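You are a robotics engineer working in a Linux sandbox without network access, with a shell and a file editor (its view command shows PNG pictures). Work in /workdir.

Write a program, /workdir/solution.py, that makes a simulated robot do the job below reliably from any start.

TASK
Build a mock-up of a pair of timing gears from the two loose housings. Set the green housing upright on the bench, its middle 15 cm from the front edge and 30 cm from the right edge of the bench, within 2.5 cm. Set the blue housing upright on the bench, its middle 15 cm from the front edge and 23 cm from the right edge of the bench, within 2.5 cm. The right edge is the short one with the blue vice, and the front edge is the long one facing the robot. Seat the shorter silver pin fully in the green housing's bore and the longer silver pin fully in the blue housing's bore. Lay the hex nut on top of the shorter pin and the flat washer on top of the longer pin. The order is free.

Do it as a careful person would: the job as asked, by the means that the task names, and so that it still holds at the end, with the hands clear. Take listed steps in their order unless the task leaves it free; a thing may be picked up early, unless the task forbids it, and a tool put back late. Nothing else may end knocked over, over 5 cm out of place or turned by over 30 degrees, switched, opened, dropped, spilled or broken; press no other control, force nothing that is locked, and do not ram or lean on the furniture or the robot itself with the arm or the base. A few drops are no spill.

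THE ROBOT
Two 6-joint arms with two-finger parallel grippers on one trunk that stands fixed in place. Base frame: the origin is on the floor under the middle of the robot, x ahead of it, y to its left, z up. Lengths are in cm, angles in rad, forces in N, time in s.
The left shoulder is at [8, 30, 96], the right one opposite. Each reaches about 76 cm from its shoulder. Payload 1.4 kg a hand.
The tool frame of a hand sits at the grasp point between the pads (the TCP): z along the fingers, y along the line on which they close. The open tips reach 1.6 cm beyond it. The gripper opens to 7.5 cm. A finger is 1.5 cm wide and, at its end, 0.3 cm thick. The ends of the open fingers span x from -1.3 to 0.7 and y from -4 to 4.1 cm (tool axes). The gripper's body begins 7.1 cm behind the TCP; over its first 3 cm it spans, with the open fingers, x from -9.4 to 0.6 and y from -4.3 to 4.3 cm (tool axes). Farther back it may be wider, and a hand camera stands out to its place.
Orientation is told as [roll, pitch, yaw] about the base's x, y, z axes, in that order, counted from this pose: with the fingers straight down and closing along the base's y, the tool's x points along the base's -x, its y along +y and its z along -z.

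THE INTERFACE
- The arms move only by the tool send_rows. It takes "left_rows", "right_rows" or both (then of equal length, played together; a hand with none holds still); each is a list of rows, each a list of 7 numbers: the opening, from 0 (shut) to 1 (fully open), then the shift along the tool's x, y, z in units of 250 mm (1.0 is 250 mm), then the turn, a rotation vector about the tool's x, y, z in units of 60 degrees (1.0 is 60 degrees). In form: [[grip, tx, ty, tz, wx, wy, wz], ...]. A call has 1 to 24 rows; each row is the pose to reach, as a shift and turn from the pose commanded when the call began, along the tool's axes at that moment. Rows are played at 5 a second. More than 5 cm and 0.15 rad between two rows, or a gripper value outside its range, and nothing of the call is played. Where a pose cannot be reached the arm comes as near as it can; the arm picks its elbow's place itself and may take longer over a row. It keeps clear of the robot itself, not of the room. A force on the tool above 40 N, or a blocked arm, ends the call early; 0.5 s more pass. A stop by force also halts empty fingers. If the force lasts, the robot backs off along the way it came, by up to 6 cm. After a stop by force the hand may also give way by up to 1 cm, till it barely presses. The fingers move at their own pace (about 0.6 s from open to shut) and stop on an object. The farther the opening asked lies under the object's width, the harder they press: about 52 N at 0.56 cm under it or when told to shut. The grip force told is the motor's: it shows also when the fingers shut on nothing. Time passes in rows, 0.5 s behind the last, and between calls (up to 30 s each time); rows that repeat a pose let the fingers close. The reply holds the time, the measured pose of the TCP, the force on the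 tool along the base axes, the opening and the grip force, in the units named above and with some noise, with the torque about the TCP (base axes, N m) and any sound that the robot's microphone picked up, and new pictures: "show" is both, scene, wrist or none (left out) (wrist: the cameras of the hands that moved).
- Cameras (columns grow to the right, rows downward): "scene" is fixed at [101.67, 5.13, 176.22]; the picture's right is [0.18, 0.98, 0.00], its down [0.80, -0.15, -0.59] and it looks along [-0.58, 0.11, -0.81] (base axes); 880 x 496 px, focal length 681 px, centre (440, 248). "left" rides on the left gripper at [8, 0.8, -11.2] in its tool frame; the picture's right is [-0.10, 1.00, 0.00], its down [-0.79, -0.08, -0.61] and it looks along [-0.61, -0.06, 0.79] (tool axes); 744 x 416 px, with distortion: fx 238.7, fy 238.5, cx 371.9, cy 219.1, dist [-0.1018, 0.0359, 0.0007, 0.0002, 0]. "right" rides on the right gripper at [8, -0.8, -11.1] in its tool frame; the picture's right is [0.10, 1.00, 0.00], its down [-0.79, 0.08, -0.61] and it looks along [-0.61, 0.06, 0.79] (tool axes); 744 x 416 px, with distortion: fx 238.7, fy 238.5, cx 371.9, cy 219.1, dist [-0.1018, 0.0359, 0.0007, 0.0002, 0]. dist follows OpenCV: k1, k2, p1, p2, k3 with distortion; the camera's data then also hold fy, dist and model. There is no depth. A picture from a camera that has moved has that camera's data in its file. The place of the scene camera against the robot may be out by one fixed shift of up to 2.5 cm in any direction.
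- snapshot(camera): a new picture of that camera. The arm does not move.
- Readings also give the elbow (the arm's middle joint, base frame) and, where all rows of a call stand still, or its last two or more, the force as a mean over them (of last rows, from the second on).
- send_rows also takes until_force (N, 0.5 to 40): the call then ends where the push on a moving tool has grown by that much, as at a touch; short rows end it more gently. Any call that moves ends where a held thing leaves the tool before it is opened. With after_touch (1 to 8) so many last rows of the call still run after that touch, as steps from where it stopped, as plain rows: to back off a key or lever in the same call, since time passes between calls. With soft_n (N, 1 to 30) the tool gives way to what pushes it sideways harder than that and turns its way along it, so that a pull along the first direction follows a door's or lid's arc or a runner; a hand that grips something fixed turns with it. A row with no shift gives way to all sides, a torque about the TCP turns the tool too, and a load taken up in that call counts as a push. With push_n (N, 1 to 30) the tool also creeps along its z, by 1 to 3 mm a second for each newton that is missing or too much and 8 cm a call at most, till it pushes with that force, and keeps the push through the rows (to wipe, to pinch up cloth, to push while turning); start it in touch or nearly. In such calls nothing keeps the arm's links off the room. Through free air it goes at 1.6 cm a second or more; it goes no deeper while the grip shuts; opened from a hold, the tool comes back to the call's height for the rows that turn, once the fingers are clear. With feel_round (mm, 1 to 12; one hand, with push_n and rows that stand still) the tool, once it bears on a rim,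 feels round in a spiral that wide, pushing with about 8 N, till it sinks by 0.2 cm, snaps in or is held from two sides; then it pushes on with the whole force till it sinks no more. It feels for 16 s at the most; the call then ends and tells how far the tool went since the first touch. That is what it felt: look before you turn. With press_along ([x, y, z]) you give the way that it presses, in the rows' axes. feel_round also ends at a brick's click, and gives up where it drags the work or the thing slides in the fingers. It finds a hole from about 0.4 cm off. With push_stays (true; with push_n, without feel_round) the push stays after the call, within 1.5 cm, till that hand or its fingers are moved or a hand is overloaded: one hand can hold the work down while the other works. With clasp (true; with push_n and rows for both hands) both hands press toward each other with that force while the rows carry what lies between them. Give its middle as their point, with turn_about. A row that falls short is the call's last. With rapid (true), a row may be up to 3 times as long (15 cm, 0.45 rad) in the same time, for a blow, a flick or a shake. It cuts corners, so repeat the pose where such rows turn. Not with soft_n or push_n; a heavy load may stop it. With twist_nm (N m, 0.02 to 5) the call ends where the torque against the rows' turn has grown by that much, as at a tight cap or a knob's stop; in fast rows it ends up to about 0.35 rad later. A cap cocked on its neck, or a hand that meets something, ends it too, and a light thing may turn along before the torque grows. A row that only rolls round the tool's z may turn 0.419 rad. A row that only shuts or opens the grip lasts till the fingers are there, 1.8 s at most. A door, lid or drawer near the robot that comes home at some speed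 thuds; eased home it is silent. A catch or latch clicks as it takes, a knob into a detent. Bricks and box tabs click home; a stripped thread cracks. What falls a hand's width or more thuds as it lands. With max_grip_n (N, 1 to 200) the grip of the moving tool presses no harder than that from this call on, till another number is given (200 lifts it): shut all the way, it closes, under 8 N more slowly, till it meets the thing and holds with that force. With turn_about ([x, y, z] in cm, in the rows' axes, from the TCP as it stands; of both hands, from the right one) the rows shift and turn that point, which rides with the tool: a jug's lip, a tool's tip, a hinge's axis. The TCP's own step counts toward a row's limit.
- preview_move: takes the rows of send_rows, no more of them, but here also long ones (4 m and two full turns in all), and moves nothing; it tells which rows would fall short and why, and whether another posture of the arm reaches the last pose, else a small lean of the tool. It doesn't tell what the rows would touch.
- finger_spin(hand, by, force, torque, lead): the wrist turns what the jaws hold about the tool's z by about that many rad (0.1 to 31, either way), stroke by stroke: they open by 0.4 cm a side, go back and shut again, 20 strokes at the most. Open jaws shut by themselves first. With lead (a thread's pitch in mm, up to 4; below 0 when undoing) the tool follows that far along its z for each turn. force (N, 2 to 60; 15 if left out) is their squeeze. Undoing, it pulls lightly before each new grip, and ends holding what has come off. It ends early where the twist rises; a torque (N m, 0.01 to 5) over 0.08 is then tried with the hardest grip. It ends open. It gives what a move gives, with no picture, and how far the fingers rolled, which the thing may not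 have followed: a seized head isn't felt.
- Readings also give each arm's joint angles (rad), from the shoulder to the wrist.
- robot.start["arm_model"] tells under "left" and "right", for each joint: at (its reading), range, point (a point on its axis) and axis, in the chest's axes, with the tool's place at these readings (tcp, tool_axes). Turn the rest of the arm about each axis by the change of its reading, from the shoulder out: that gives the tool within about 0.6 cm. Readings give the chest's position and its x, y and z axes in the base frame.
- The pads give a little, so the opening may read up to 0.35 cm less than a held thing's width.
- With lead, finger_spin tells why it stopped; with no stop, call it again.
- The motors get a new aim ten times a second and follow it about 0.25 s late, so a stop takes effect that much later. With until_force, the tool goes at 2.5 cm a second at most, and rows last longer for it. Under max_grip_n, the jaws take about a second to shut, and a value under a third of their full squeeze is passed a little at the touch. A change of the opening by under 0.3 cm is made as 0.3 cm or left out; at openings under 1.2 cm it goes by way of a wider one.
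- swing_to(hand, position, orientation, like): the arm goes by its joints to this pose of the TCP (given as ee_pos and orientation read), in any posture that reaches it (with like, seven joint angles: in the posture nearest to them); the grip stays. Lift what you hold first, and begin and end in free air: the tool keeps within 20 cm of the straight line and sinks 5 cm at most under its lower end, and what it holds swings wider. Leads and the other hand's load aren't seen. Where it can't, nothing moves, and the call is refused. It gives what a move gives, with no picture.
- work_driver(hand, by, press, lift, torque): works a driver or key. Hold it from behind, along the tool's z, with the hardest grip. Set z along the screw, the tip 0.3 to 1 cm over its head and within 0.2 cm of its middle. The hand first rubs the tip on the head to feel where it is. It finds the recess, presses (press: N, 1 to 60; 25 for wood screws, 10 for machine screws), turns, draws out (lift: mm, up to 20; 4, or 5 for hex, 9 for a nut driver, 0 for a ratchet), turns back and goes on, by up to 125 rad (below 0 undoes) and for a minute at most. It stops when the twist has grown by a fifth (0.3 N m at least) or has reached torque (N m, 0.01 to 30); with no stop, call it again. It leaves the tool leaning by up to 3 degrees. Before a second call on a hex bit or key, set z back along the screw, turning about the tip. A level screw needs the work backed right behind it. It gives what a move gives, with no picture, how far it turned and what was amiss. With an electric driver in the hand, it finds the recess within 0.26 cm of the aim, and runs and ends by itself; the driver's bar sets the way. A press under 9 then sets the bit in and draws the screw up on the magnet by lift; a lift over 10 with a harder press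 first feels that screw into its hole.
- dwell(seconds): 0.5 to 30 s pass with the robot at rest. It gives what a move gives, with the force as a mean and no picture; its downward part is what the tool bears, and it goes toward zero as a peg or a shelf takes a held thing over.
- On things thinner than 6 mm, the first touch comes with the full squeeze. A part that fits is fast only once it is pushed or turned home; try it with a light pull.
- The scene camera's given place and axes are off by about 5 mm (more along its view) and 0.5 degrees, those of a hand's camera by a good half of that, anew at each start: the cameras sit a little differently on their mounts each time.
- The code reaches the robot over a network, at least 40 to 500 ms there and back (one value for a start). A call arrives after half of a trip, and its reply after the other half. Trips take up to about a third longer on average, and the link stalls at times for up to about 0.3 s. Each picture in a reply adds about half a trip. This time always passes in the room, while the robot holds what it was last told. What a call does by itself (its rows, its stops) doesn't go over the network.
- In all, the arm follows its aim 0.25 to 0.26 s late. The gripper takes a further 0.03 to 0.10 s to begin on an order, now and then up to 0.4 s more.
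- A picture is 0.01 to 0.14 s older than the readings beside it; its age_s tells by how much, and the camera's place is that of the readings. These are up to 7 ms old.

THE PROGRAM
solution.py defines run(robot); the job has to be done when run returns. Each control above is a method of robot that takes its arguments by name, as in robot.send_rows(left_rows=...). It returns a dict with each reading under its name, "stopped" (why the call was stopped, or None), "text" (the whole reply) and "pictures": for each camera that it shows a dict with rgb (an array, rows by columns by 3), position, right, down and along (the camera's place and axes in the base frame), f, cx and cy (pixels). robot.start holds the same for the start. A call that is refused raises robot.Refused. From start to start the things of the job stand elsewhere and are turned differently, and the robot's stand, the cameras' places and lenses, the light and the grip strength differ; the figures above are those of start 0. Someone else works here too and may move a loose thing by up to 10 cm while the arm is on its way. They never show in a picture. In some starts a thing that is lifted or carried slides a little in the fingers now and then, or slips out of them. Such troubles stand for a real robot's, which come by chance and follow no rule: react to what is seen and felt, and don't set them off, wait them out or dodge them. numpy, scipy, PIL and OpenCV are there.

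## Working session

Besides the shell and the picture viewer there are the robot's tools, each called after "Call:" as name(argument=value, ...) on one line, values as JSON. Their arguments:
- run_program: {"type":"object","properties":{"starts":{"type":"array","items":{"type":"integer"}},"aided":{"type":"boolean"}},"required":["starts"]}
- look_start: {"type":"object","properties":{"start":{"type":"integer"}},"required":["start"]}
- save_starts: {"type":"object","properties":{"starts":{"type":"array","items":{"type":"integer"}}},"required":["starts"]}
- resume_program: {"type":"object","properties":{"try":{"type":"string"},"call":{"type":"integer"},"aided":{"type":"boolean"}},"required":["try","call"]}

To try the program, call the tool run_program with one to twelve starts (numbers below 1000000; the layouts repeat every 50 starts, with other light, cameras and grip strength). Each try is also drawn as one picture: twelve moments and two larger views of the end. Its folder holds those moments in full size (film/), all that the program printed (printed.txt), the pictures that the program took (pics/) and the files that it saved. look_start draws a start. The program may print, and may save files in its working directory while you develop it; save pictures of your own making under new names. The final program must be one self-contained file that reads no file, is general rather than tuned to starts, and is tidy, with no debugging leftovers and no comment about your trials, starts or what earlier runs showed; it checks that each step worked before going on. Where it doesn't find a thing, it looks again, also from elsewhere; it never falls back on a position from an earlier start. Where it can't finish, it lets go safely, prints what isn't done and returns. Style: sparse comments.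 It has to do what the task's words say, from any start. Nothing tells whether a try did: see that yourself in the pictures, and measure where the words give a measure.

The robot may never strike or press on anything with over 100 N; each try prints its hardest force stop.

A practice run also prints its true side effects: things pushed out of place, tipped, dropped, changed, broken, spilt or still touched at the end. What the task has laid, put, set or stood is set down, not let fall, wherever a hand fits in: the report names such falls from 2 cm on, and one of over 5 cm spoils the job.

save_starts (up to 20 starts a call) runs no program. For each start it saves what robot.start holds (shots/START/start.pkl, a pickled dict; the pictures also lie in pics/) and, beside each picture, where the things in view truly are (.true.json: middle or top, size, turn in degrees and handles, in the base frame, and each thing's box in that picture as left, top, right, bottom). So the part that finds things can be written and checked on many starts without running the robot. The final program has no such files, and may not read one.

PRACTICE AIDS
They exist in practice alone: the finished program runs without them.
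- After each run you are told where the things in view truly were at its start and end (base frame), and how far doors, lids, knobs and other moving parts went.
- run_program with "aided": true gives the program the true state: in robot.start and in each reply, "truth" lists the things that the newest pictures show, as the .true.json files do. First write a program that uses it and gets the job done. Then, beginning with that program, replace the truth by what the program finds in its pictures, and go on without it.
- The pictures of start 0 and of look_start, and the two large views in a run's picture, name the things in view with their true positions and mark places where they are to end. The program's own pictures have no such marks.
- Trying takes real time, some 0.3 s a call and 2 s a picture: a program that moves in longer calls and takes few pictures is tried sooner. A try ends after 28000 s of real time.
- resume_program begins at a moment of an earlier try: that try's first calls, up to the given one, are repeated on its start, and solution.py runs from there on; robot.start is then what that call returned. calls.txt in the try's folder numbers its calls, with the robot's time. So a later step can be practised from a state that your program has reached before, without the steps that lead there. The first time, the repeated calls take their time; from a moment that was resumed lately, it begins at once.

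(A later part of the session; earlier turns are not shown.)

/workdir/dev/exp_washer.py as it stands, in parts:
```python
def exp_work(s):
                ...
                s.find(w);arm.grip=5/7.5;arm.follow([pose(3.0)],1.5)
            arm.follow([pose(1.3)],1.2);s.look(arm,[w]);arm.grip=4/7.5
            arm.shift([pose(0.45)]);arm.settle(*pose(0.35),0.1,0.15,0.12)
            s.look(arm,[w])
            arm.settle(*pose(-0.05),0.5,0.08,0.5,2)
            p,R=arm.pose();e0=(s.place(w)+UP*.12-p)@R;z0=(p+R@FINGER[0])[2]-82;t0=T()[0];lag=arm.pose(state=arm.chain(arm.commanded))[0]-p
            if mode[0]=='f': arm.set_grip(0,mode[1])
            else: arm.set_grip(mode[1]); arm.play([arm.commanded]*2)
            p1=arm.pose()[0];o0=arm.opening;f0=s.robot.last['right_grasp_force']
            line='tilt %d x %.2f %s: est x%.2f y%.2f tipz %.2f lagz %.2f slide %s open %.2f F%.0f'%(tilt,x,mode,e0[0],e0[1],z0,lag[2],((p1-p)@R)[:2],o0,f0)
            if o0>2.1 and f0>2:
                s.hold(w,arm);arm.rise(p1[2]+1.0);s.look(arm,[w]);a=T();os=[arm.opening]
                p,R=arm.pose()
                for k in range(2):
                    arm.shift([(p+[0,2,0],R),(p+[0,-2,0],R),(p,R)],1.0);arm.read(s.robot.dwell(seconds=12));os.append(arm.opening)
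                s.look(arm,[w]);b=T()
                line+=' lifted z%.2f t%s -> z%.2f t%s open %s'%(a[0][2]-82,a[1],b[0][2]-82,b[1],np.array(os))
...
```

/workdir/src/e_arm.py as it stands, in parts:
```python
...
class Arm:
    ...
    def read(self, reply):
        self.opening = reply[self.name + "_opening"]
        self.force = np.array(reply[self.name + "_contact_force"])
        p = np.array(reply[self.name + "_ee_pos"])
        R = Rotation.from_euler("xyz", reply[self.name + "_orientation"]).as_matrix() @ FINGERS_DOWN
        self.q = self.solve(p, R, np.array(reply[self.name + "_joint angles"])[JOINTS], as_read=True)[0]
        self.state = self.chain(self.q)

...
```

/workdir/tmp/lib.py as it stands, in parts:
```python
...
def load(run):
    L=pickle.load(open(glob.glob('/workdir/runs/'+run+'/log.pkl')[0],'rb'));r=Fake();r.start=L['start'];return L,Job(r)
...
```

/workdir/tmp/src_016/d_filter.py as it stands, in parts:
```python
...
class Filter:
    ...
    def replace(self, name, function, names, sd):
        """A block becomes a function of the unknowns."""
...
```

```bash
cd /workdir && cat src/e_arm.py src/g_plan.py
```

```text
# ---------------------------------------------------------------- the arms

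class Arm:
    """Kinematics with the learnt errors, and motion that takes up the joints' friction."""

    SWAY = np.array([0.004] * 3 + [0.12] * 3)

    def __init__(self, robot, name, estimate):
        self.robot, self.name, self.estimate = robot, name, estimate
        start = robot.start
        model = start["arm_model"][name]
        chest = np.array(start["chest axes"])
        self.zero = np.array(model["at"])[JOINTS]
        self.limits = np.array(model["range"])[JOINTS]
        self.pivots = np.array(model["point"])[JOINTS] @ chest + start["chest position"]
        self.axes = unit(np.array(model["axis"])[JOINTS] @ chest)
        self.home = (np.array(model["tcp"]) @ chest + start["chest position"],
                     Rotation.from_matrix((np.array(model["tool_axes"]) @ chest).T).as_matrix())
        self.blocks = [name + " joints", name + " sway", name + " camera"]
        estimate.reset(self.blocks[0], 0, [0.02, 0.02, 0.025, 0.04, 0.04, 0.045, 0.015, 0.025, 0.025])
        estimate.reset(self.blocks[1], 0, self.SWAY)
        estimate.reset(self.blocks[2], 0, [0.005] * 3 + [0.27] * 3)
        self.read(start)
        self.grip = min(self.opening / 7.5, 1.0)
        self.commanded = self.q.copy()
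        self.slack = np.zeros(6)  # the part of the joints' lag that is due to friction
        self.sag = np.zeros(6)  # the rest of it, in free air
        self.finger_views = 0
        p, R = self.chain(self.q)[:2]
        camera = View(start["pictures"][name])
        self.mount = (camera.eye - p) @ R, R.T @ camera.axes

    def read(self, reply):
        self.opening = reply[self.name + "_opening"]
        self.force = np.array(reply[self.name + "_contact_force"])
        p = np.array(reply[self.name + "_ee_pos"])
        R = Rotation.from_euler("xyz", reply[self.name + "_orientation"]).as_matrix() @ FINGERS_DOWN
        self.q = self.solve(p, R, np.array(reply[self.name + "_joint angles"])[JOINTS], as_read=True)[0]
        self.state = self.chain(self.q)

    def chain(self, q):
        """The tool's pose as read, its Jacobian, and how the joints' offsets and sag displace it."""
        M, shift, axes, pivots = np.eye(3), np.zeros(3), [], []
        for axis, pivot, angle in zip(self.axes, self.pivots, q - self.zero):
            axes.append(M @ axis)
            pivots.append(M @ pivot + shift)
            M = M @ rot(axis * angle)
            shift = pivots[-1] - M @ pivot
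        p, R = M @ self.home[0] + shift, M @ self.home[1]
        axes, pivots = np.array(axes), np.array(pivots)
        J = np.vstack([axes.T, np.cross(axes, p - pivots).T])
        torque = (np.cross(pivots[5] - pivots[1:4], -UP) * axes[1:4]).sum(1) / [40, 30, 20]
        return p, R, J, np.hstack([J, J[:, 1:4] * torque, np.eye(6)])

    def pose(self, x=None, state=None):
        """Where the tool truly is."""
        p, R, _, effect = state or self.state
        x = self.estimate.x if x is None else x
        error = effect @ np.concatenate([x[self.estimate.at[name]] for name in self.blocks[:2]])
        return p + error[3:], rot(error[:3]) @ R

    def lens_in_tool(self, x):
        error = x[self.estimate.at[self.blocks[2]]]
        return self.mount[0] + error[3:], rot(error[:3]) @ self.mount[1]

    def camera(self, x):
        (p, R), (eye, axes) = self.pose(x), self.lens_in_tool(x)
        return p + R @ eye, R @ axes

    def solve(self, p, R, q, as_read=False):
        """Joint angles near q for this pose, and whether they reach it."""
        for _ in range(25):
            state = self.chain(q)
            here, turned = state[:2] if as_read else self.pose(state=state)
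            miss = np.r_[20 * cv2.Rodrigues(R @ turned.T)[0].ravel(), p - here]
            if norm(miss) < 0.003:
                return q, True
            J = state[2] * np.array([20, 20, 20, 1, 1, 1])[:, None]
            step = np.linalg.solve(J.T @ J + 0.5 * np.eye(6), J.T @ miss)
            q = q + step / max(1, np.abs(step).max() / 0.4)
            if not as_read:
                q = np.clip(q, np.maximum(self.limits[:, 0], [-9, -9, 0.5, -9, -9, -9]), self.limits[:, 1])
        return q, False

    def bearing(self, p):
        return np.arctan2(p[1] - self.pivots[0, 1], p[0] - self.pivots[0, 0])

    def stretch(self, p):
        return norm((p - self.pivots[0])[..., :2])

    def margin(self, p, R):
        """How far the joints stay from their ends and the elbow from straight; below 0 if out of reach."""
        if norm(p - R @ [4.3, 0, 16.7] - self.pivots[1]) > 63:
            return -1.0
        q, reached = self.solve(p, R, np.array([self.bearing(p) * self.axes[0, 2], 0.7, 1.3, 0.8, 1.57, 0]))
        return min(*(q - self.limits[:, 0]), *(self.limits[:, 1] - q), q[2] - 0.6) if reached else -1.0

    def within_reach(self, p, R):
        """p, drawn in toward the shoulder as far as need be."""
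        inward = unit((self.pivots[0] - p) * [1, 1, 0])
        for _ in range(25):
            if self.margin(p, R) > 0.1:
                break
            p = p + inward
        return p

    def friction(self, q):
        """How far each joint stays behind its command in either direction; more with the arm stretched out."""
        stretch = self.stretch(self.chain(q)[0]) / 50
        return np.radians([0.2, 0.1 + 0.62 * stretch, 0.33, 0.27 * stretch, 0.27, 0.25])

    def steps(self, a, b):
        """Joint angles from a to b, no more than a row's length apart."""
        motion = self.chain((a + b) / 2)[2] @ (b - a)
        return np.linspace(a, b, int(max(norm(motion[:3]) / 0.13, norm(motion[3:]) / 4.4)) + 2)[1:]

    def play(self, joints, **options):
        """Sends commanded joint angles as rows; tells whether they ran to their end."""
        joints = np.vstack([self.steps(a, b) for a, b in zip([self.commanded, *joints], joints)])
        for first in range(0, len(joints), 24):
            rows, some = [], joints[first:first + 24]
            p0, R0 = self.chain(self.commanded)[:2]
            for q in some:
                p, R = self.chain(q)[:2]
                rows.append([float(v) for v in (self.grip, *((p - p0) @ R0 / 25), *(rotvec(R0.T @ R) * 3 / np.pi))])
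            p, R = self.pose()
            reply = self.robot.send_rows(**{self.name + "_rows": rows}, show="none", **options)
            self.read(reply)
            for q in some:
                self.slack = np.clip(self.slack + q - self.commanded, -self.friction(q), self.friction(q))
                self.commanded = q
            if reply["stopped"]:
                self.commanded, self.slack = self.q, -self.sag
            here, turned = self.pose()
            keep = np.exp(-(norm(here - p) + 15 * norm(rotvec(turned @ R.T))) / 15 - 0.08)
            self.estimate.fade(self.blocks[1], keep, self.SWAY * np.sqrt(1 - keep ** 2))
            if reply["stopped"]:
                return False
        return True

    def joint_path(self, poses, step):
        (p0, R0), path = self.pose(), [self.q]
        for p, R in poses:
            turn = rotvec(R @ R0.T)
            count = int(max(norm(p - p0) / step, norm(turn) / min(0.11, step * 0.06))) + 1
            for t in np.arange(1, count + 1) / count:
                path.append(self.solve(p0 + t * (p - p0), rot(t * turn) @ R0, path[-1])[0])
            p0, R0 = p, R
        return np.array(path[1:])

    def drive(self, path, offset):
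        """Commands each joint ahead of its path by its friction, and by an offset."""
        slacks = [self.slack]
        for a, b in zip([self.q, *path], path):
            slacks.append(np.clip(slacks[-1] + 12 * (b - a), -self.friction(b), self.friction(b)))
        return self.play(np.vstack([self.q + slacks[1], path + slacks[1:]]) + offset)

    def offset(self):
        return self.commanded - self.q - self.slack

    def follow(self, poses, step=2.5):
        """Moves the tool through these true poses in free air, by about step cm a row, and eases to a stop."""
        path = np.vstack([self.q, self.joint_path(poses, step)])
        ease = path[-1] + np.outer([0.4, 0.15, 0.04, 0], path[-2] - path[-1])
        done = self.drive(np.vstack([path[1:-1], ease]), self.sag)
        self.sag += 0.3 * (self.offset() - self.sag)
        return done

    def shift(self, poses, step=0.2):
        """Like follow, but as a change of the present command, so that a push stays."""
        return self.drive(self.joint_path(poses, step), self.offset())

    def rise(self, level):
        """Lifts the tool till it truly is that high."""
        for move in (self.follow, self.shift, self.shift):
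            p, R = self.pose()
            if p[2] < level - 0.3 and not move([(np.r_[p[:2], level], R)], 0.7):
                return False
        return True

    def nudge(self, by):
        """A small shift by base, shoulder and wrist alone, which act across each other and stick least."""
        used, change = [0, 1, 3], np.zeros(6)
        change[used] = np.linalg.solve(self.state[2][3:, used], by)
        return self.drive(self.q + np.outer([0.6, 1], change), self.offset())

    def settle(self, p, R, across, above=0.2, below=0.2, tries=5):
        """Corrects until the tool is that near p; tells whether it got there."""
        for left in range(tries, -1, -1):
            miss = p - self.pose()[0]
            if -above < miss[2] < below:
                if norm(miss[:2]) < across:
                    return True
                miss[2] = 0
            if not left or not (self.shift([(p, R)]) if norm(miss) > 0.8 else self.nudge(0.9 * miss)):
                return False

    def touch_down(self, expected):
        """Lowers the tool until it stays behind its command, as it does once it bears on something, and eases off."""
        self.nudge(-UP * expected)
        start = self.pose()[0][2]
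        for count in range(1, 6):
            if not self.nudge(-UP * 0.17) or 0.17 * count - (start - self.pose()[0][2]) > 0.26:
                break
        slack = self.slack * [0, 1, 0, 0, 0, 0]
        self.play([self.q + self.sag + slack])
        self.slack = slack

    def set_grip(self, opening, force=200):
        self.grip = float(np.clip(opening / 7.5, 0, 1))
        self.play([self.commanded] * (4 if force < 200 else 1), max_grip_n=force)


def hand_turn(yaw, tilt):
    """The tool's axes with the fingers leaning by tilt toward the bearing yaw, closing level."""
    return rot(UP * yaw) @ rot([0, -tilt, 0]) @ FINGERS_DOWN


# ---------------------------------------------------------------- planning

FINGER = np.array([[0.6, 0.3, 1.6], [-0.4, 0.3, 1.6], [0.7, 0.5, 0.2], [-1.7, 0.4, 0.2], [0.7, 0.8, -1.4],
                   [-1.5, 0.8, -1.4], [-3.6, 0.6, -1.4], [0.7, 1.7, -3.2], [-2.4, 1.7, -3.2], [-5.5, 1.2, -3.2],
                   [0.7, 2.3, -4.8], [-3, 2.3, -4.8], [-7, 2.3, -4.8]])
BODY = np.array([[x, y, z, 1.0] for x in (-0.3, -4.3, -8.4) for y in (-3.4, 0, 3.4) for z in (-6.5, -10)]
                + [[8, 0, -11.2, 2.8], [4, 0, -12, 2.5]])

# The point of the pads (tool x, z) that goes on the part's axis, the tips' height over its foot, the squeeze.
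GRIP = {"green": (-0.1, 0.9, 1.0, 40), "blue": (-0.1, 0.9, 1.05, 40), "short": (-0.2, 0.6, 2.6, 200),
        "long": (-0.2, 0.6, 3.1, 200), "nut": (0.1, 1.3, 0.15, 25), "washer": (0.1, 1.6, 0.0, 20)}


def width(kind):
    return 1.6 if kind == "nut" else 2 * SIZE[kind][0]


def hand_balls(opening):
    """The hand's outside as balls (x, y, z, radius) in the tool frame."""
    finger = np.c_[FINGER + [0, opening / 2, 0], np.zeros(len(FINGER))]
    return np.vstack([finger, finger * [1, -1, 1, 1], BODY])


def grip_pose(kind, foot, yaw, tilt):
    x, z, tips, _ = GRIP[kind]
    if kind == "washer":  # of leaning fingers, only the lowest corner reaches it
        x = max(x, 0.6 - 0.12 / np.sin(tilt))
    R = hand_turn(yaw, tilt)
    return foot - R @ [x, 0, z] * [1, 1, 0] + UP * (tips - (R @ FINGER[0])[2]), R


def columns(kind, p, R):
    """Upright cylinders (x, y, radius, top) that cover a part."""
    radius, height = SIZE[kind]
    out = [[*(p + R[:, 2] * z)[:2], radius, p[2] + max(z * R[2, 2] + radius * norm(R[:2, 2]), 0)]
           for z in np.linspace(0, height, 3)]
    if kind in HOUSINGS:
        corners = p + np.c_[grid([-1.7, 1.7], [-1.2, 1.2]), np.zeros(4)] @ R.T
        out += [[x, y, 1.45, z + FLANGE[2]] for x, y, z in corners]
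    return np.array(out)


def gaps(balls, p, R, obstacles):
    """From each ball of a hand at this pose to each obstacle: the gap sideways and the gap above it."""
    centres, radii = p + balls[:, :3] @ R.T, balls[:, 3:]
    return (norm(centres[:, None, :2] - obstacles[:, :2]) - obstacles[:, 2] - radii,
            centres[:, 2:] - obstacles[:, 3] - radii)


def load_balls(kind, pose, tool):
    """The foot of a part as balls in the frame of the tool that holds it."""
    points = np.c_[square(1, 1)[:, :2] * [2.2, 1.7], np.full(9, 0.7)] if kind in HOUSINGS else np.zeros((1, 3))
    if kind not in HOUSINGS:
        points = np.vstack([points, ring(SIZE[kind][0], 0, 3).reshape(-1, 3)])
    return np.c_[(pose[0] + points @ pose[1].T - tool[0]) @ tool[1], points[:, 2]]


def best_yaw(arm, kind, stands, yaws, obstacles, back, load=np.zeros((0, 4))):
    """The cost and yaw of the best way to hold the hand at a part in all these stands (foot, tilt), or None."""
    balls, options = np.vstack([load, hand_balls(width(kind) + 1.6)]), []
    for yaw in yaws:
        poses = [grip_pose(kind, foot, yaw, tilt) for foot, tilt in stands]
        room = min(np.maximum(*gaps(balls, p, R, obstacles)).min() for p, R in poses)
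        centres = np.array([p + balls[:, :3] @ R.T for p, R in poses])
        room = min(room, (centres[..., 2] - balls[:, 3])[:, -2:].min() - BENCH)
        deep = (centres[..., 0] + balls[:, 3])[centres[..., 2] < BENCH + 12].max() - max(back, stands[0][0][0] + 1)
        if room > 0.1:
            cost = 0.5 * wrap(yaw - arm.bearing(stands[0][0])) ** 2 + max(1.2 - room, 0) ** 2 + 0.3 * max(deep, 0)
            options.append((cost, yaw, poses[0]))
    for cost, yaw, (p, R) in sorted(options, key=lambda option: option[0])[:6]:
        margin = min(arm.margin(p + UP * lift, R) for lift in (0, 4))
        if margin > 0.03:
            return cost + 6 * max(0.4 - margin, 0) ** 2, yaw
    return None


def route(start, end, balls, obstacles, floor, front):
    """Two level legs from above start to above end, the first as low as may be, the second over what is in the way."""
    (p0, R0), (p1, R1) = start, end
    turn = rotvec(R1 @ R0.T)
    t = np.linspace(0, 1, int(max(norm(p1 - p0) / 1.2, norm(turn) / 0.06)) + 2)
    turns, best = [rot(s * turn) @ R0 for s in t], None
    at_start = gaps(balls, p0, R0, obstacles)[0]
    wanted = np.where(at_start > 0.5, np.minimum(at_start - 0.2, 1.5), 1.5)
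    for bend in (0, 0.15, -0.15, 0.3, -0.3, 0.5, -0.5):
        for skew in (1, 0.6, 1.6):
            path = p0 + np.outer(t, p1 - p0) + np.outer(bend * np.sin(np.pi * t ** skew), np.cross(UP, p1 - p0))
            path[:, 2] = floor
            path[-1, 2] = max(floor, p1[2])
            for p, R in zip(path, turns):
                sideways, above = gaps(balls, p, R, obstacles)
                p[2] += np.max(1.2 - above[sideways < wanted], initial=0)
            split = np.argmax(np.r_[path[1:, 2], np.inf] > path[0, 2] + 0.5) + 1
            path[:split, 2], path[split:, 2] = path[:split, 2].max(), path[:, 2].max()
            astray = path[:, 0].max() - max(p0[0], p1[0]) + max(min(p0[0], p1[0], front + 6) - path[:, 0].min(), 0)
            cost = (path[:, 2].mean() + path[:, 2].max()) / 2 + 3 * abs(bend) + 2 * astray
            if best is None or cost < best[0]:
                poses = list(zip(path, turns))
                best = cost, [leg for leg in (poses[:split], poses[split:]) if leg]
    return best[1]
```

```bash
cd /workdir && cat src/f_world.py; cat build.sh; cat dev/hook.py; cat tmp/lib.py; cat tmp/t1.py
```

```text
# ---------------------------------------------------------------- what is known of the parts

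class Part:
    """Its pose is a block of the filter: a foot point and a small turn on top of .turn, in its holder's frame."""

    def __init__(self, kind):
        self.kind = kind
        self.holder, self.turn = None, np.eye(3)
        self.tilt = 0.0  # of the fingers that took it
        self.known = False  # it has a place in the filter
        self.named = False  # a close view has shown that the thing there is this part
        self.sure = False  # a close view has shown it there, and none has missed it since
        self.turn_known = False
        self.rejected, self.failures = [], []


class World:
    FOUND = {"blue": 0.52, "green": 0.52, "long": 0.45, "short": 0.45, "nut": 0.38, "washer": 0.3}

    def __init__(self, robot):
        self.robot = robot
        self.estimate = Filter()
        self.estimate.reset("scene", 0, [0.008] * 3 + [1.4] * 3)
        self.arms = [Arm(robot, name, self.estimate) for name in ("right", "left")]
        self.parts = {kind: Part(kind) for kind in SIZE}

    def known(self):
        return [part for part in self.parts.values() if part.known]

    def corner(self):
        """Where the bench's front and right edges meet; None until they are found."""
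        return self.estimate.x[self.estimate.at["corner"]] if "corner" in self.estimate.at else None

    def area(self):
        """Where to search: the front right of the bench, or all that the arms reach."""
        corner = self.corner()
        return ([28, -45], [68, 45]) if corner is None else (corner - 1, corner + [34, 74])

    def pose(self, part, x=None):
        x = self.estimate.x if x is None else x
        block = x[self.estimate.at[part.kind]]
        p, R = block[:3], rot(block[3:]) @ part.turn
        if part.holder is None:
            return p, R
        tool, turned = part.holder.pose(x)
        return tool + turned @ p, turned @ R

    def place(self, part):
        return self.pose(part)[0]

    def hold(self, part, arm):
        """The fingers have shut on the part, which centres it between them and squares it to them."""
        def in_tool(x):
            (tool, turned), p = arm.pose(x), self.pose(part, x)[0]
            return np.r_[(p - tool) @ turned * [1, 0, 1], 0, 0, 0]

        turn = arm.pose()[1].T @ self.pose(part)[1]
        self.estimate.replace(part.kind, in_tool, [part.kind] + arm.blocks, [0.06, 0.03, 0.06, 0.008, 0.015, 0.03])
        axis = turn[:, 2]
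        part.holder, part.turn = arm, rot(np.cross(axis, unit(axis * [1, 0, 1]))) @ turn

    def let_go(self, part, level, sd=0.15):
        """The part should now stand upright with its foot at this level."""
        turn = self.pose(part)[1]
        self.estimate.replace(part.kind, lambda x: np.r_[self.pose(part, x)[0][:2], level, 0, 0, 0],
                              [part.kind] + part.holder.blocks, [sd, sd, 0, 0, 0, sd / 3])
        part.holder, part.turn, part.sure = None, rot(UP * np.arctan2(turn[1, 0], turn[0, 0])), False

    def follow_along(self, part, leader, sd):
        """The part stands on one axis with the leader."""
        i = self.estimate.at[part.kind]
        self.estimate.replace(part.kind, lambda x: np.r_[self.pose(leader, x)[0][:2], x[i[2:]]],
                              [part.kind, leader.kind] + (leader.holder.blocks if leader.holder else []),
                              [sd, sd, 0, 0, 0, sd / 2])

    def seat(self, part):
        """The housing that this part stands in, if any."""
        for housing in map(self.parts.get, HOUSINGS if part.kind in PINS and not part.holder else ()):
            if housing.known and norm((self.place(housing) - self.place(part))[:2]) < 0.7:
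                return housing
        return None

    def camera(self, arm, view):
        """The function that gives a view's true eye and axes from the unknowns, and the blocks that it uses."""
        if arm is not None:
            return arm.camera, list(arm.blocks)
        eye, axes, i = view.eye, view.axes, self.estimate.at["scene"]
        return lambda x: (eye + x[i[3:]], rot(x[i[:3]]) @ axes), ["scene"]

    def aim(self, view, x):
        view.eye, view.axes = view.camera(x)
        view.hand = (*view.arm.pose(x), view.arm.opening) if view.arm else None
        view.solids = {part: self.pose(part, x) for part in self.known()}

    def look(self, arm=None, targets=(), edges=False):
        """Takes a picture with that arm's camera, or the scene's, and learns from it."""
        name = arm.name if arm else "scene"
        view = View(self.robot.snapshot(camera=name)["pictures"][name])
        view.arm = arm
        view.camera, view.blocks = self.camera(arm, view)
        if arm is None:
            self.estimate.fade("scene", 1, [0.001] * 3 + [0.1] * 3)
        elif arm.finger_views < 3 and arm.opening > 7:
            self.fit_fingers(view, arm)
        for pin in filter(self.seat, self.known()):
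            self.follow_along(pin, self.seat(pin), 0.07)
        parts = [part for part in self.known() if part.named or part in targets or part.kind in HOUSINGS]
        view.seen, missed = self.track(view, parts, targets)
        for part in missed:
            part.sure &= part.kind == "washer"  # it blends in from some sides
        for part in view.seen if arm else []:
            part.sure = part.named = True
        if edges and self.corner() is not None:
            self.fit_edges(view)
        return view

    def fit_fingers(self, view, arm):
        estimate, fingers = self.estimate, finger_outline(arm.opening)

        def predicted(x):
            eye, axes = arm.lens_in_tool(x)
            return view.lens((fingers - eye) @ axes)

        x = estimate.x
        uv = predicted(x)
        shifts = square(16, 1.0)[:, None, None, :2]
        level, inward = np.log(view.rgb.mean(2) + 25), 2 * normals(uv)
        darker = np.clip(sample(level, uv + shifts - inward) - sample(level, uv + shifts + inward), -0.4, 0.4)
        if darker.mean((1, 2)).max() < 0.15:
            return
        uv = uv + shifts[np.argmax(darker.mean((1, 2)))]
        for reach in (4, 3, 2):
            found, n, contrast = view.snap(uv, reach)
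            x, cov = estimate.fit(lambda x: ((predicted(x) - found) * n).sum(-1).mean(-1), arm.blocks[2:], x,
                                  0.5 + 0.03 / (contrast + 0.003))
            uv = predicted(x)
        estimate.x, estimate.cov = x, cov
        arm.finger_views += 1

    def fit_edges(self, view):
        """Fits all unknowns to the pieces of the bench's edges that show."""
        corner, estimate, spots, sides = self.corner(), self.estimate, [], []
        for axis, length in ((0, 66), (1, 24)):
            at = corner[axis] + np.arange(1.5, -1.6, -0.1)
            for start in corner[1 - axis] + np.arange(1, length, 6):
                profile = edge_profile(view, axis, at, (start, start + 6))
                spot = on_bench(np.roll([at[np.argmax(profile - 0.1 * np.abs(at - corner[axis]))], start + 3], axis))
                if profile.max() > 0.7 and view.steepness(spot) > 0.5:
                    spots.append(spot)
                    sides.append(axis)
        if len(spots) < 3:
            return
        spots, sides = np.array(spots), np.array(sides)
        rays = (spots - view.eye) @ view.axes

        def misfit(x):
            eye, axes = view.camera(x)
            d = rays @ axes.T
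            hits = eye + d * (BENCH - eye[2]) / d[:, 2:]
            return hits[np.arange(len(sides)), sides] - x[estimate.at["corner"][sides]]

        self.say("edges", np.array([misfit(estimate.x)[sides == k].mean() if (sides == k).any() else np.nan for k in (0, 1)]), np.bincount(sides))
        estimate.x, estimate.cov = estimate.fit(misfit, view.blocks + ["corner"], estimate.x,
                                                0.15 / view.steepness(spots), 0.25 ** 2 * (sides == sides[:, None]))
        self.aim(view, estimate.x)

    def mistaken(self, view, part, spot):
        """Whether the thing at this spot is rather the part's look-alike."""
        other = self.parts.get(LOOKS_LIKE.get(part.kind))
        if other is None or other.sure:
            return False
        solids, view.solids = view.solids, {key: pose for key, pose in view.solids.items() if key not in (part, other)}
        rival = likeness(view, other.kind, on_bench(spot) + square(1.2, 0.1)).max()
        own = likeness(view, part.kind, on_bench(spot) + square(0.6, 0.1)).max()
        view.solids = solids
        self.note(part, "rival", rival - own, 0)
        return rival > own

    def track(self, view, parts, targets):
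        """Finds the parts near where they are expected and fits all unknowns to them; gives the seen and missed."""
        estimate = self.estimate
        x, cov = estimate.x.copy(), estimate.cov.copy()
        seen, missed = [], []
        for part in parts:
            self.aim(view, x)
            p, R = view.solids[part]
            height, names = SIZE[part.kind][1], view.blocks + [part.kind]
            edges = p + outline(part.kind, (view.eye - p) @ R, corners=False) @ R.T
            share, scale = view.shows(edges[:, 1], part).mean(), view.pixels(p)
            sharpness = scale * min(0.8, 1.3 * view.steepness(p)) if part.kind in RINGS else scale
            faint = sharpness < 5 if view.arm else part.kind == "washer" and p[2] > BENCH + 1
            if share < 0.35 or (faint and part not in targets):
                continue

            def pixel(x, offset=np.zeros(3)):
                (eye, axes), (p, R) = view.camera(x), self.pose(part, x)
                return view.lens((p + R[:, 2] * height + offset - eye) @ axes)

            expected, slope = estimate.linear(pixel, x, names)
            noise = (1 + (0.07 * scale) ** 2) * np.eye(2)
            spread = slope @ cov @ slope.T + noise
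            reach = np.clip(3.5 * np.sqrt(np.linalg.eigvalsh(spread)[1]) / scale, 0.8, 6)
            if reach > 2 and part.kind not in HOUSINGS and part not in targets:
                continue
            sight = unit(p - view.eye)
            across = unit(np.cross(view.axes[:, 1], sight))
            offsets = square(reach, max(0.8 / scale, reach / 30)) @ [across, np.cross(sight, across), sight]
            shifts = pixel(x, offsets) - expected
            surprise = np.sqrt((shifts @ np.linalg.inv(spread) * shifts).sum(1))
            scores = likeness(view, part.kind, p + offsets, R, part, edges_only=part.named)
            twin = self.parts.get(LOOKS_LIKE.get(part.kind))
            if twin in view.solids and twin.sure:
                top = view.project(view.solids[twin][0] + UP * SIZE[twin.kind][1])
                scores[(norm(expected + shifts - top) < 1.3 * scale) & (surprise > 1.5)] = 0
            if self.seat(part) or not (view.arm or part.kind in HOUSINGS):
                scores[surprise > 4] = 0
            best = np.argmax(scores - 0.025 * np.minimum(surprise, 6))
            self.note(part, "", scores[best], surprise[best])
            ray = p + offsets[best] - view.eye
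            if (scores[best] < self.FOUND[part.kind] + 0.15 * (surprise[best] > 4.5) or view.arm and not part.named
                    and self.mistaken(view, part, view.eye + ray * (BENCH - view.eye[2]) / ray[2])):
                missed += [part] if share > 0.7 else []
                continue
            if surprise[best] > 4.5:
                doubt = [0.5, 0.05, 0.5, 0, 0.15, 0] if part.holder else [0.6, 0.6, 0, 0, 0, 0.15]
                estimate.fade(part.kind, 1, doubt)
                i = estimate.at[part.kind]
                cov[i, i] += np.square(doubt)
                slope = estimate.linear(pixel, x, names)[1]
                spread = slope @ cov @ slope.T + noise
            gain = cov @ slope.T @ np.linalg.inv(spread)
            x, cov = x + gain @ shifts[best], cov - gain @ slope @ cov
            seen.append(part)
        for part in list(seen):  # a ring that is up in the air shows that its pin is under it
            pin = self.parts[GOES_ON[part.kind]] if part.kind in RINGS and not part.holder else None
            if pin in parts and pin not in seen and self.place(part)[2] > BENCH + 1:
                seen.append(pin)
        self.fit_outlines(view, seen, x)
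        self.aim(view, estimate.x)
        for part in seen:
            if not part.turn_known and (part.kind in HOUSINGS or part.kind == "nut"):
                p, R = view.solids.pop(part)
                if part.holder is None and view.pixels(p) > (10 if part.kind == "nut" else 0):
                    part.turn, part.turn_known = best_turn(view, part.kind, p, R), True
                    i = estimate.at[part.kind][5]
                    estimate.x[i], estimate.cov[i, i] = 0, 0.1 ** 2
                view.solids[part] = p, R
        return seen, [part for part in missed if part not in seen]

    def fit_outlines(self, view, parts, x):
        for reach in (3, 2, 2):
            self.aim(view, x)
            pieces, sd, shared = [], [], []
            for part in parts:
                p, R = view.solids[part]
                local = outline(part.kind, (view.eye - p) @ R, part.turn_known)
                local = local[view.shows(p + local @ R.T, part).all(1)]
                if len(local) > 2:
                    found, n, contrast = view.snap(view.project(p + local @ R.T), reach)
                    pieces.append((part, local, found, n))
                    sd.append(0.4 + 0.6 * view.noise / (contrast + 1e-4))
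                    outward = np.sign(((found - found.mean((0, 1))) * n).sum((1, 2)))
                    shared.append(np.c_[0.2 * n.mean(1), 0.25 * outward])
            if not pieces:
                return

            def misfit(x):
                eye, axes = view.camera(x)
                out = []
                for part, local, found, n in pieces:
                    p, R = self.pose(part, x)
                    out.append(((view.lens((p + local @ R.T - eye) @ axes) - found) * n).sum(-1).mean(-1))
                return np.concatenate(out)

            names = view.blocks + [part.kind for part in parts]
            x, cov = self.estimate.fit(misfit, names, x, np.concatenate(sd), block_diag(*[s @ s.T for s in shared]))
        self.estimate.x, self.estimate.cov = x, cov

    def search(self, view, part, near=None):
        """Looks for a part all over the bench, or near a spot; if it is there, it is known from now on."""
        self.aim(view, self.estimate.x)
        view.solids = {other: pose for other, pose in view.solids.items() if other is not part and other.sure}
        low, high = self.area()
        if near is not None:
            low, high = np.maximum(low, near[:2] - 13), np.minimum(high, near[:2] + 13)
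        spots, scores = scan(view, part.kind, low, high)
        if part.kind in RINGS:
            scores -= 0.05 * np.maximum(spots[:, 0] - self.corner()[0] - 24, 0)  # the clutter stands at the back
        for other, (p, _) in view.solids.items():
            away = norm(spots - on_bench(p))
            nested = {other.kind, part.kind} & set(HOUSINGS) and {other.kind, part.kind} & set(PINS)
            scores[(away < SIZE[other.kind][0] + SIZE[part.kind][0]) & (away > (0.7 if nested else -1))] = 0
        for p in part.rejected:
            scores[norm(spots - p) < 1.5] = 0
        while scores.max(initial=0) > self.FOUND[part.kind] + 0.05:
            spot = spots[np.argmax(scores)]
            self.note(part, "*", scores.max(), 0)
            if not self.mistaken(view, part, spot):
                self.put(view, part, spot)
                return True
            scores[norm(spots - spot) < 2] = 0
        return False

    def put(self, view, part, spot):
        """Starts the part's block at a spot seen in this view, and as unsure as that view's pose is."""
        ray = (spot - view.eye) @ view.axes

        def where(x):
            eye, axes = view.camera(x)
            d = axes @ ray
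            return np.r_[eye + d * (BENCH - eye[2]) / d[2], 0, 0, 0]

        self.estimate.reset(part.kind, 0, np.zeros(6))
        self.estimate.replace(part.kind, where, view.blocks, [0.3, 0.3, 0, 0, 0, 0])
        part.turn, part.known = np.eye(3), True
        part.named = part.sure = part.turn_known = False
        self.track(view, [part], [part])
#!/bin/bash
# build.sh [dev]
cd /workdir
if [ "$1" = dev ]; then cat src/[a-z]_*.py dev/hook.py > solution.py
else cat src/[a-z]_*.py | grep -v -E '^\s*self\.(say|note)\(' > solution.py; fi
python3 -m py_compile solution.py


# ======== dev hook
import pickle, copy, traceback, time
np.set_printoptions(precision=2, suppress=True, linewidth=200)
TN={'spare bearing housing':'green','chipped bearing housing':'blue','short aluminium pin':'short','aluminium pin':'long','nut':'nut','washer':'washer'}
class Tap:
    def __init__(s, robot):
        s.r=robot; s.start=robot.start; s.Refused=robot.Refused; s.calls=[]; s.truth={}; s.npic=0; s.take(s.start)
    def take(s, rep):
        for t in rep.get('truth') or []:
            if t['name'] in TN: s.truth[TN[t['name']]]=t
        s.last=rep
    def __getattr__(s, name):
        def call(**kw):
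            rep=getattr(s.r,name)(**kw); s.take(rep)
            small={k:v for k,v in rep.items() if k not in('pictures','truth')}
            s.calls.append((name,kw,small,{k:(t['centre'],t.get('tilt'),t.get('yaw')) for k,t in s.truth.items()}))
            if rep['stopped']: OUT.append('   !! stopped call %d: %s'%(len(s.calls),rep['stopped']))
            return rep
        return call
OUT=[];LOOKS=[];EVENTS=[]
def _say(s,*a):
    t=s.robot.truth; extra=''
    if a[0]=='edges': NOTES.append('edges %s %s'%a[1:]); return
    if NOTES: OUT.append('     also '+' '.join(NOTES)); NOTES.clear()
    if a[0] in('TROUBLE','slipped'): EVENTS.append(' '.join(map(str,a[1:3])) if a[0]=='TROUBLE' else 'SLIP')
    cur=getattr(s,'_cur',None)
    if cur and t and cur in t and a[0] not in('plan','find'):
        c=np.array(t[cur]['centre'],float)
        ref=np.array(t[GOES_ON[cur]]['centre'],float) if cur in GOES_ON else np.zeros(3)
        extra=' | T %s z%.2f tilt %s'%((c-ref)[:2],c[2]-82-SIZE[cur][1]/2,t[cur].get('tilt'))
    OUT.append('%d '%len(s.robot.calls)+' '.join('%.2f'%x if isinstance(x,float) else str(x) for x in a)+extra)
World.say=_say
def _rel(s,pin,yaw):
    p,R=s.pose(pin);o=rot(UP*yaw)[:,0];h=s.below(pin)[0]
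    return (p-1.25*unit(o-R[:,2]*(o@R[:,2]))+1.25*o-s.place(h)-UP*SIZE[h.kind][1])@rot(UP*yaw)
Job.rel=_rel
_take=Job.take
def take(s,part,*a,**k):
    s._cur=part.kind; return _take(s,part,*a,**k)
Job.take=take
NOTES=[]
World.note=lambda s,p,tag,sc,su:NOTES.append('%s%s %.2f/%.1f'%(p.kind[:2],tag,sc,su))
_look=World.look
def state(s):
    def plain(o): return {k:(v.name if isinstance(v,Arm) else v) for k,v in o.__dict__.items() if k not in('estimate','robot')}
    return copy.deepcopy(dict(est=s.estimate.__dict__,arms=[plain(a) for a in s.arms],parts=[plain(p) for p in s.parts.values()]))
def look(s,arm=None,targets=(),edges=False):
    if NOTES: OUT.append('     also '+' '.join(NOTES)); NOTES.clear()
    st=state(s); p0=arm.pose()[0] if arm else 0
    v=_look(s,arm,targets,edges)
    pic=s.robot.last['pictures'][arm.name if arm else 'scene']
    LOOKS.append(dict(state=st,arm=arm and arm.name,targets=[t.kind for t in targets],edges=edges,call=len(s.robot.calls),truth=copy.deepcopy(s.robot.truth),pic={**pic,'rgb':cv2.imencode('.png',pic['rgb'])[1]},rep={k:x for k,x in s.robot.last.items() if k not in('pictures','truth')}))
    OUT.append('     L%d %s %s jump %s'%(len(LOOKS)-1,arm.name[0] if arm else 's',' '.join(NOTES),arm.pose()[0]-p0 if arm else '')); NOTES.clear()
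    return v
World.look=look
MOVES=[]
def _wrap(name):
    f=getattr(Arm,name)
    def g(s,a,*k):
        p0=s.pose()[0];r=f(s,a,*k);want=p0+a if name=='nudge' else a[-1][0]
        MOVES.append((name,len(s.robot.calls),want-p0,s.pose()[0]-want,s.bearing(p0)));return r
    setattr(Arm,name,g)
for _n in('follow','shift','nudge'): _wrap(_n)
_run=run
def run(robot):
    tap=Tap(robot);t0=time.process_time()
    try: _run(tap)
    except Exception:
        OUT.append(traceback.format_exc()); print(OUT[-1][-400:])
    st={k:v for k,v in robot.start.items()}
    pickle.dump(dict(start=st,calls=tap.calls,looks=LOOKS,moves=MOVES),open('log.pkl','wb'))
    open('out.txt','w').write('\n'.join(OUT)+'\n')
    T=tap.truth
    if len(T)==6:
        b=[t for t in robot.start['truth'] if 'bench' in t['name']][0]['top'];c={k:np.array(t['centre'],float) for k,t in T.items()}
        print(' '.join('%s %.1f'%(k,norm(c[k][:2]-[b[0]-14,b[1]-60]-FROM_EDGES[k])) for k in HOUSINGS),' '.join('%s %.1f z%.1f'%(k,norm((c[k]-c[o])[:2]),c[k][2]-82) for k,o in GOES_ON.items()))
    print('looks',len(LOOKS),'cpu %.0f'%(time.process_time()-t0),EVENTS)
import pickle,json,sys,time,glob,copy
exec(''.join(open(f).read() for f in sorted(glob.glob('/workdir/src/[a-z]_*.py'))))
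np.set_printoptions(precision=2,suppress=True,linewidth=220)
TN={'spare bearing housing':'green','chipped bearing housing':'blue','short aluminium pin':'short','aluminium pin':'long','nut':'nut','washer':'washer'}
NOTES=[]
World.say=lambda s,*a:NOTES.append(' '.join(map(str,a)))
World.note=lambda s,p,tag,sc,su:NOTES.append('%s%s %.2f/%.1f'%(p.kind[:2],tag,sc,su))
class Fake:
    def snapshot(s,camera): return dict(pictures={camera:s.pic})
def load(run):
    L=pickle.load(open(glob.glob('/workdir/runs/'+run+'/log.pkl')[0],'rb'));r=Fake();r.start=L['start'];return L,Job(r)
def picture(l): return {**l['pic'],'rgb':cv2.imdecode(l['pic']['rgb'],1)}
def restore(W,l):
    d=copy.deepcopy(l['state']);W.estimate.__dict__.update(d['est'])
    arms={a.name:a for a in W.arms}
    for a,s in zip(W.arms,d['arms']): a.__dict__.update(s)
    for p,s in zip(W.parts.values(),d['parts']):
        p.__dict__.update(s);p.holder=arms.get(p.holder)
    return arms.get(l['arm'])
def relook(W,l):
    arm=restore(W,l);W.robot.pic=picture(l);return W.look(arm,[W.parts[k] for k in l['targets']],l['edges'])
def commands(L,W):
    out=[];cur={a.name:a.chain(a.q)[:2] for a in W.arms};qc={a.name:a.q.copy() for a in W.arms}
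    for i,(name,kw,rep,T) in enumerate(L['calls']):
        for a in W.arms:
            rows=kw.get(a.name+'_rows')
            if not rows: continue
            p0,R0=cur[a.name];Q=[]
            for r in rows:
                p,R=p0+R0@np.array(r[1:4])*25,R0@rot(np.array(r[4:])*np.pi/3)
                qc[a.name]=a.solve(p,R,qc[a.name],as_read=True)[0];Q.append(qc[a.name])
            cur[a.name]=p,R;q0=a.q.copy();a.read(rep)
            if rep['stopped']: cur[a.name]=a.chain(a.q)[:2];qc[a.name]=a.q.copy()
            out.append(dict(i=i+1,arm=a.name,Q=np.array(Q),q0=q0,q=a.q.copy(),rep=rep,kw=kw,T=T))
    return out
exec(open('/workdir/tmp/lib.py').read())
run=sys.argv[1];a,b=int(sys.argv[2]),int(sys.argv[3]);kind=sys.argv[4]
L,W=load(run)
C=commands(L,W)
for c in C:
    if a<=c['i']<=b:
        l=[l for l in L['looks'] if l['call']<c['i']][-1]
        relook(W,l);arm=[x for x in W.arms if x.name==c['arm']][0]
        p,R=arm.pose(state=arm.chain(c['q']));pc=arm.pose(state=arm.chain(c['Q'][-1]))[0]
        T=np.array(c['T'][kind][0]);E=W.place(W.parts[kind])
        print(c['i'],'tip z %.2f'%((p+R@FINGER[0])[2]-82),'cmd-act',pc-p,'F',np.array(c['rep'][arm.name+'_contact_force']),'open',c['rep'][arm.name+'_opening'],c['rep'][arm.name+'_grasp_force'],'est in tool',(E-p)@R,'T',T,'E',E,c['T'][kind][1:])
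```

```bash
cd /workdir && python3 tmp/t1.py 024_start60 203 213 washer 2>&1 | cut -c1-260 | head -40; python3 - <<'E'
exec(open('/workdir/tmp/lib.py').read())
L,W=load('024_start60')
for i in range(203,213):
    n,kw,rep,T=L['calls'][i]
    print(i+1,n,rep['time'],rep['text'][:400].replace('\n',' | ') if i in(210,) else '',rep['right_opening'],rep['right_grasp_force'])
E
cat runs/024_start60/printed.txt | tail; ls runs/024_start60
```

```text
204 tip z 0.01 cmd-act [-0.15 -0.18 -0.66] F [-2.4 -0.9  1.1] open 2.28 7.3 est in tool [ 0.05 -0.23  1.7 ] T [46.1 -5.  82.1] E [45.46 -4.65 82.  ] (0, -173.0)
205 tip z 0.01 cmd-act [-0.16 -0.16 -0.66] F [-3.3 -1.7  1.9] open 2.26 16.6 est in tool [ 0.05 -0.21  1.7 ] T [46.1 -5.  82.1] E [45.46 -4.65 82.  ] (0, -173.0)
206 tip z 1.02 cmd-act [0.26 0.08 0.95] F [ 0.6  0.  -1.6] open 2.26 15.9 est in tool [ 0.09 -0.23  2.71] T [46.  -5.1 83.1] E [45.46 -4.65 82.  ] (1, -173.0)
207 tip z 1.36 cmd-act [0.27 0.11 0.97] F [-1.7 -1.  -2.4] open 2.26 16.3 est in tool [ 0.11 -0.2   3.05] T [46.  -5.1 83.4] E [45.46 -4.65 82.  ] (1, -173.0)
208 tip z 1.29 cmd-act [0.09 0.11 0.46] F [ 2.   0.7 -1. ] open 2.26 16.3 est in tool [ 0.15 -0.32  2.97] T [46.  -5.  83.4] E [45.46 -4.65 82.  ] (0, -173.0)
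209 tip z 6.57 cmd-act [-0.03  0.1   0.21] F [-3.2 -2.8 -2.2] open 2.26 16.0 est in tool [ 0.9  -0.34  8.2 ] T [45.9 -5.1 88.6] E [45.46 -4.65 82.  ] (1, -173.0)
210 tip z 7.22 cmd-act [-0.07  0.07  0.09] F [-3.2 -3.  -1.5] open 2.26 16.1 est in tool [ 1.06 -0.36  8.83] T [45.9 -5.1 89.3] E [45.46 -4.65 82.  ] (1, -173.0)
211 tip z 7.04 cmd-act [0.29 0.   0.75] F [ 0.6 -0.2  0.3] open 0.0 14.9 est in tool [8.19 1.02 5.91] T [37.5 -8.2 82.1] E [45.46 -4.65 82.  ] (180, 87.0)
212 tip z 16.14 cmd-act [-0.23 -0.02  0.09] F [ 1.8 -0.1  0.6] open 7.49 0.1 est in tool [-16.77  28.54  19.49] T [37.5 -8.2 82.1] E [45.46 -4.65 82.  ] (180, 87.0)
204 send_rows 320.1  2.28 7.3
205 send_rows 321.4  2.26 16.6
206 send_rows 323.5  2.26 15.9
207 send_rows 324.5  2.26 16.3
208 send_rows 326.1  2.26 16.3
209 send_rows 329.3  2.26 16.0
210 send_rows 330.2  2.26 16.1
211 send_rows 333.8 time: 333.8 | left_ee_pos: [28.91, 33.1, 99.83] | left_orientation: [0.024, -0.204, -0.065] | left_contact_force: [-0.6, -0.3, -0.6] | left_torque: [0.0, 0.0, 0.01] | left_opening: 7.49 | left_grasp_force: 0.1 | left_joint angles: [-0.11, -0.178, 0.0, 1.901, 1.215, 1.56, -0.171] | left_elbow: [3.3, 29.7, 121.99] | right_ee_pos: [51.21, -4.29, 90.64] | right_orientation: [0.012, -0.394, 0.518] | right_contact_force: [0. 0.0 14.9
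212 send_rows 337.6  7.49 0.1
blue 0.2 green 0.4 short 0.0 z2.4 long 0.0 z2.8 nut 0.1 z5.2 washer 0.4 z5.8
looks 73 cpu 28 ['SLIP', 'washer it slipped out']
calls.txt
film
film.png
log.pkl
out.txt
pics
printed.txt
solution.pyTraceback (most recent call last):
  File "<stdin>", line 5, in <module>
KeyError: 'time'
```

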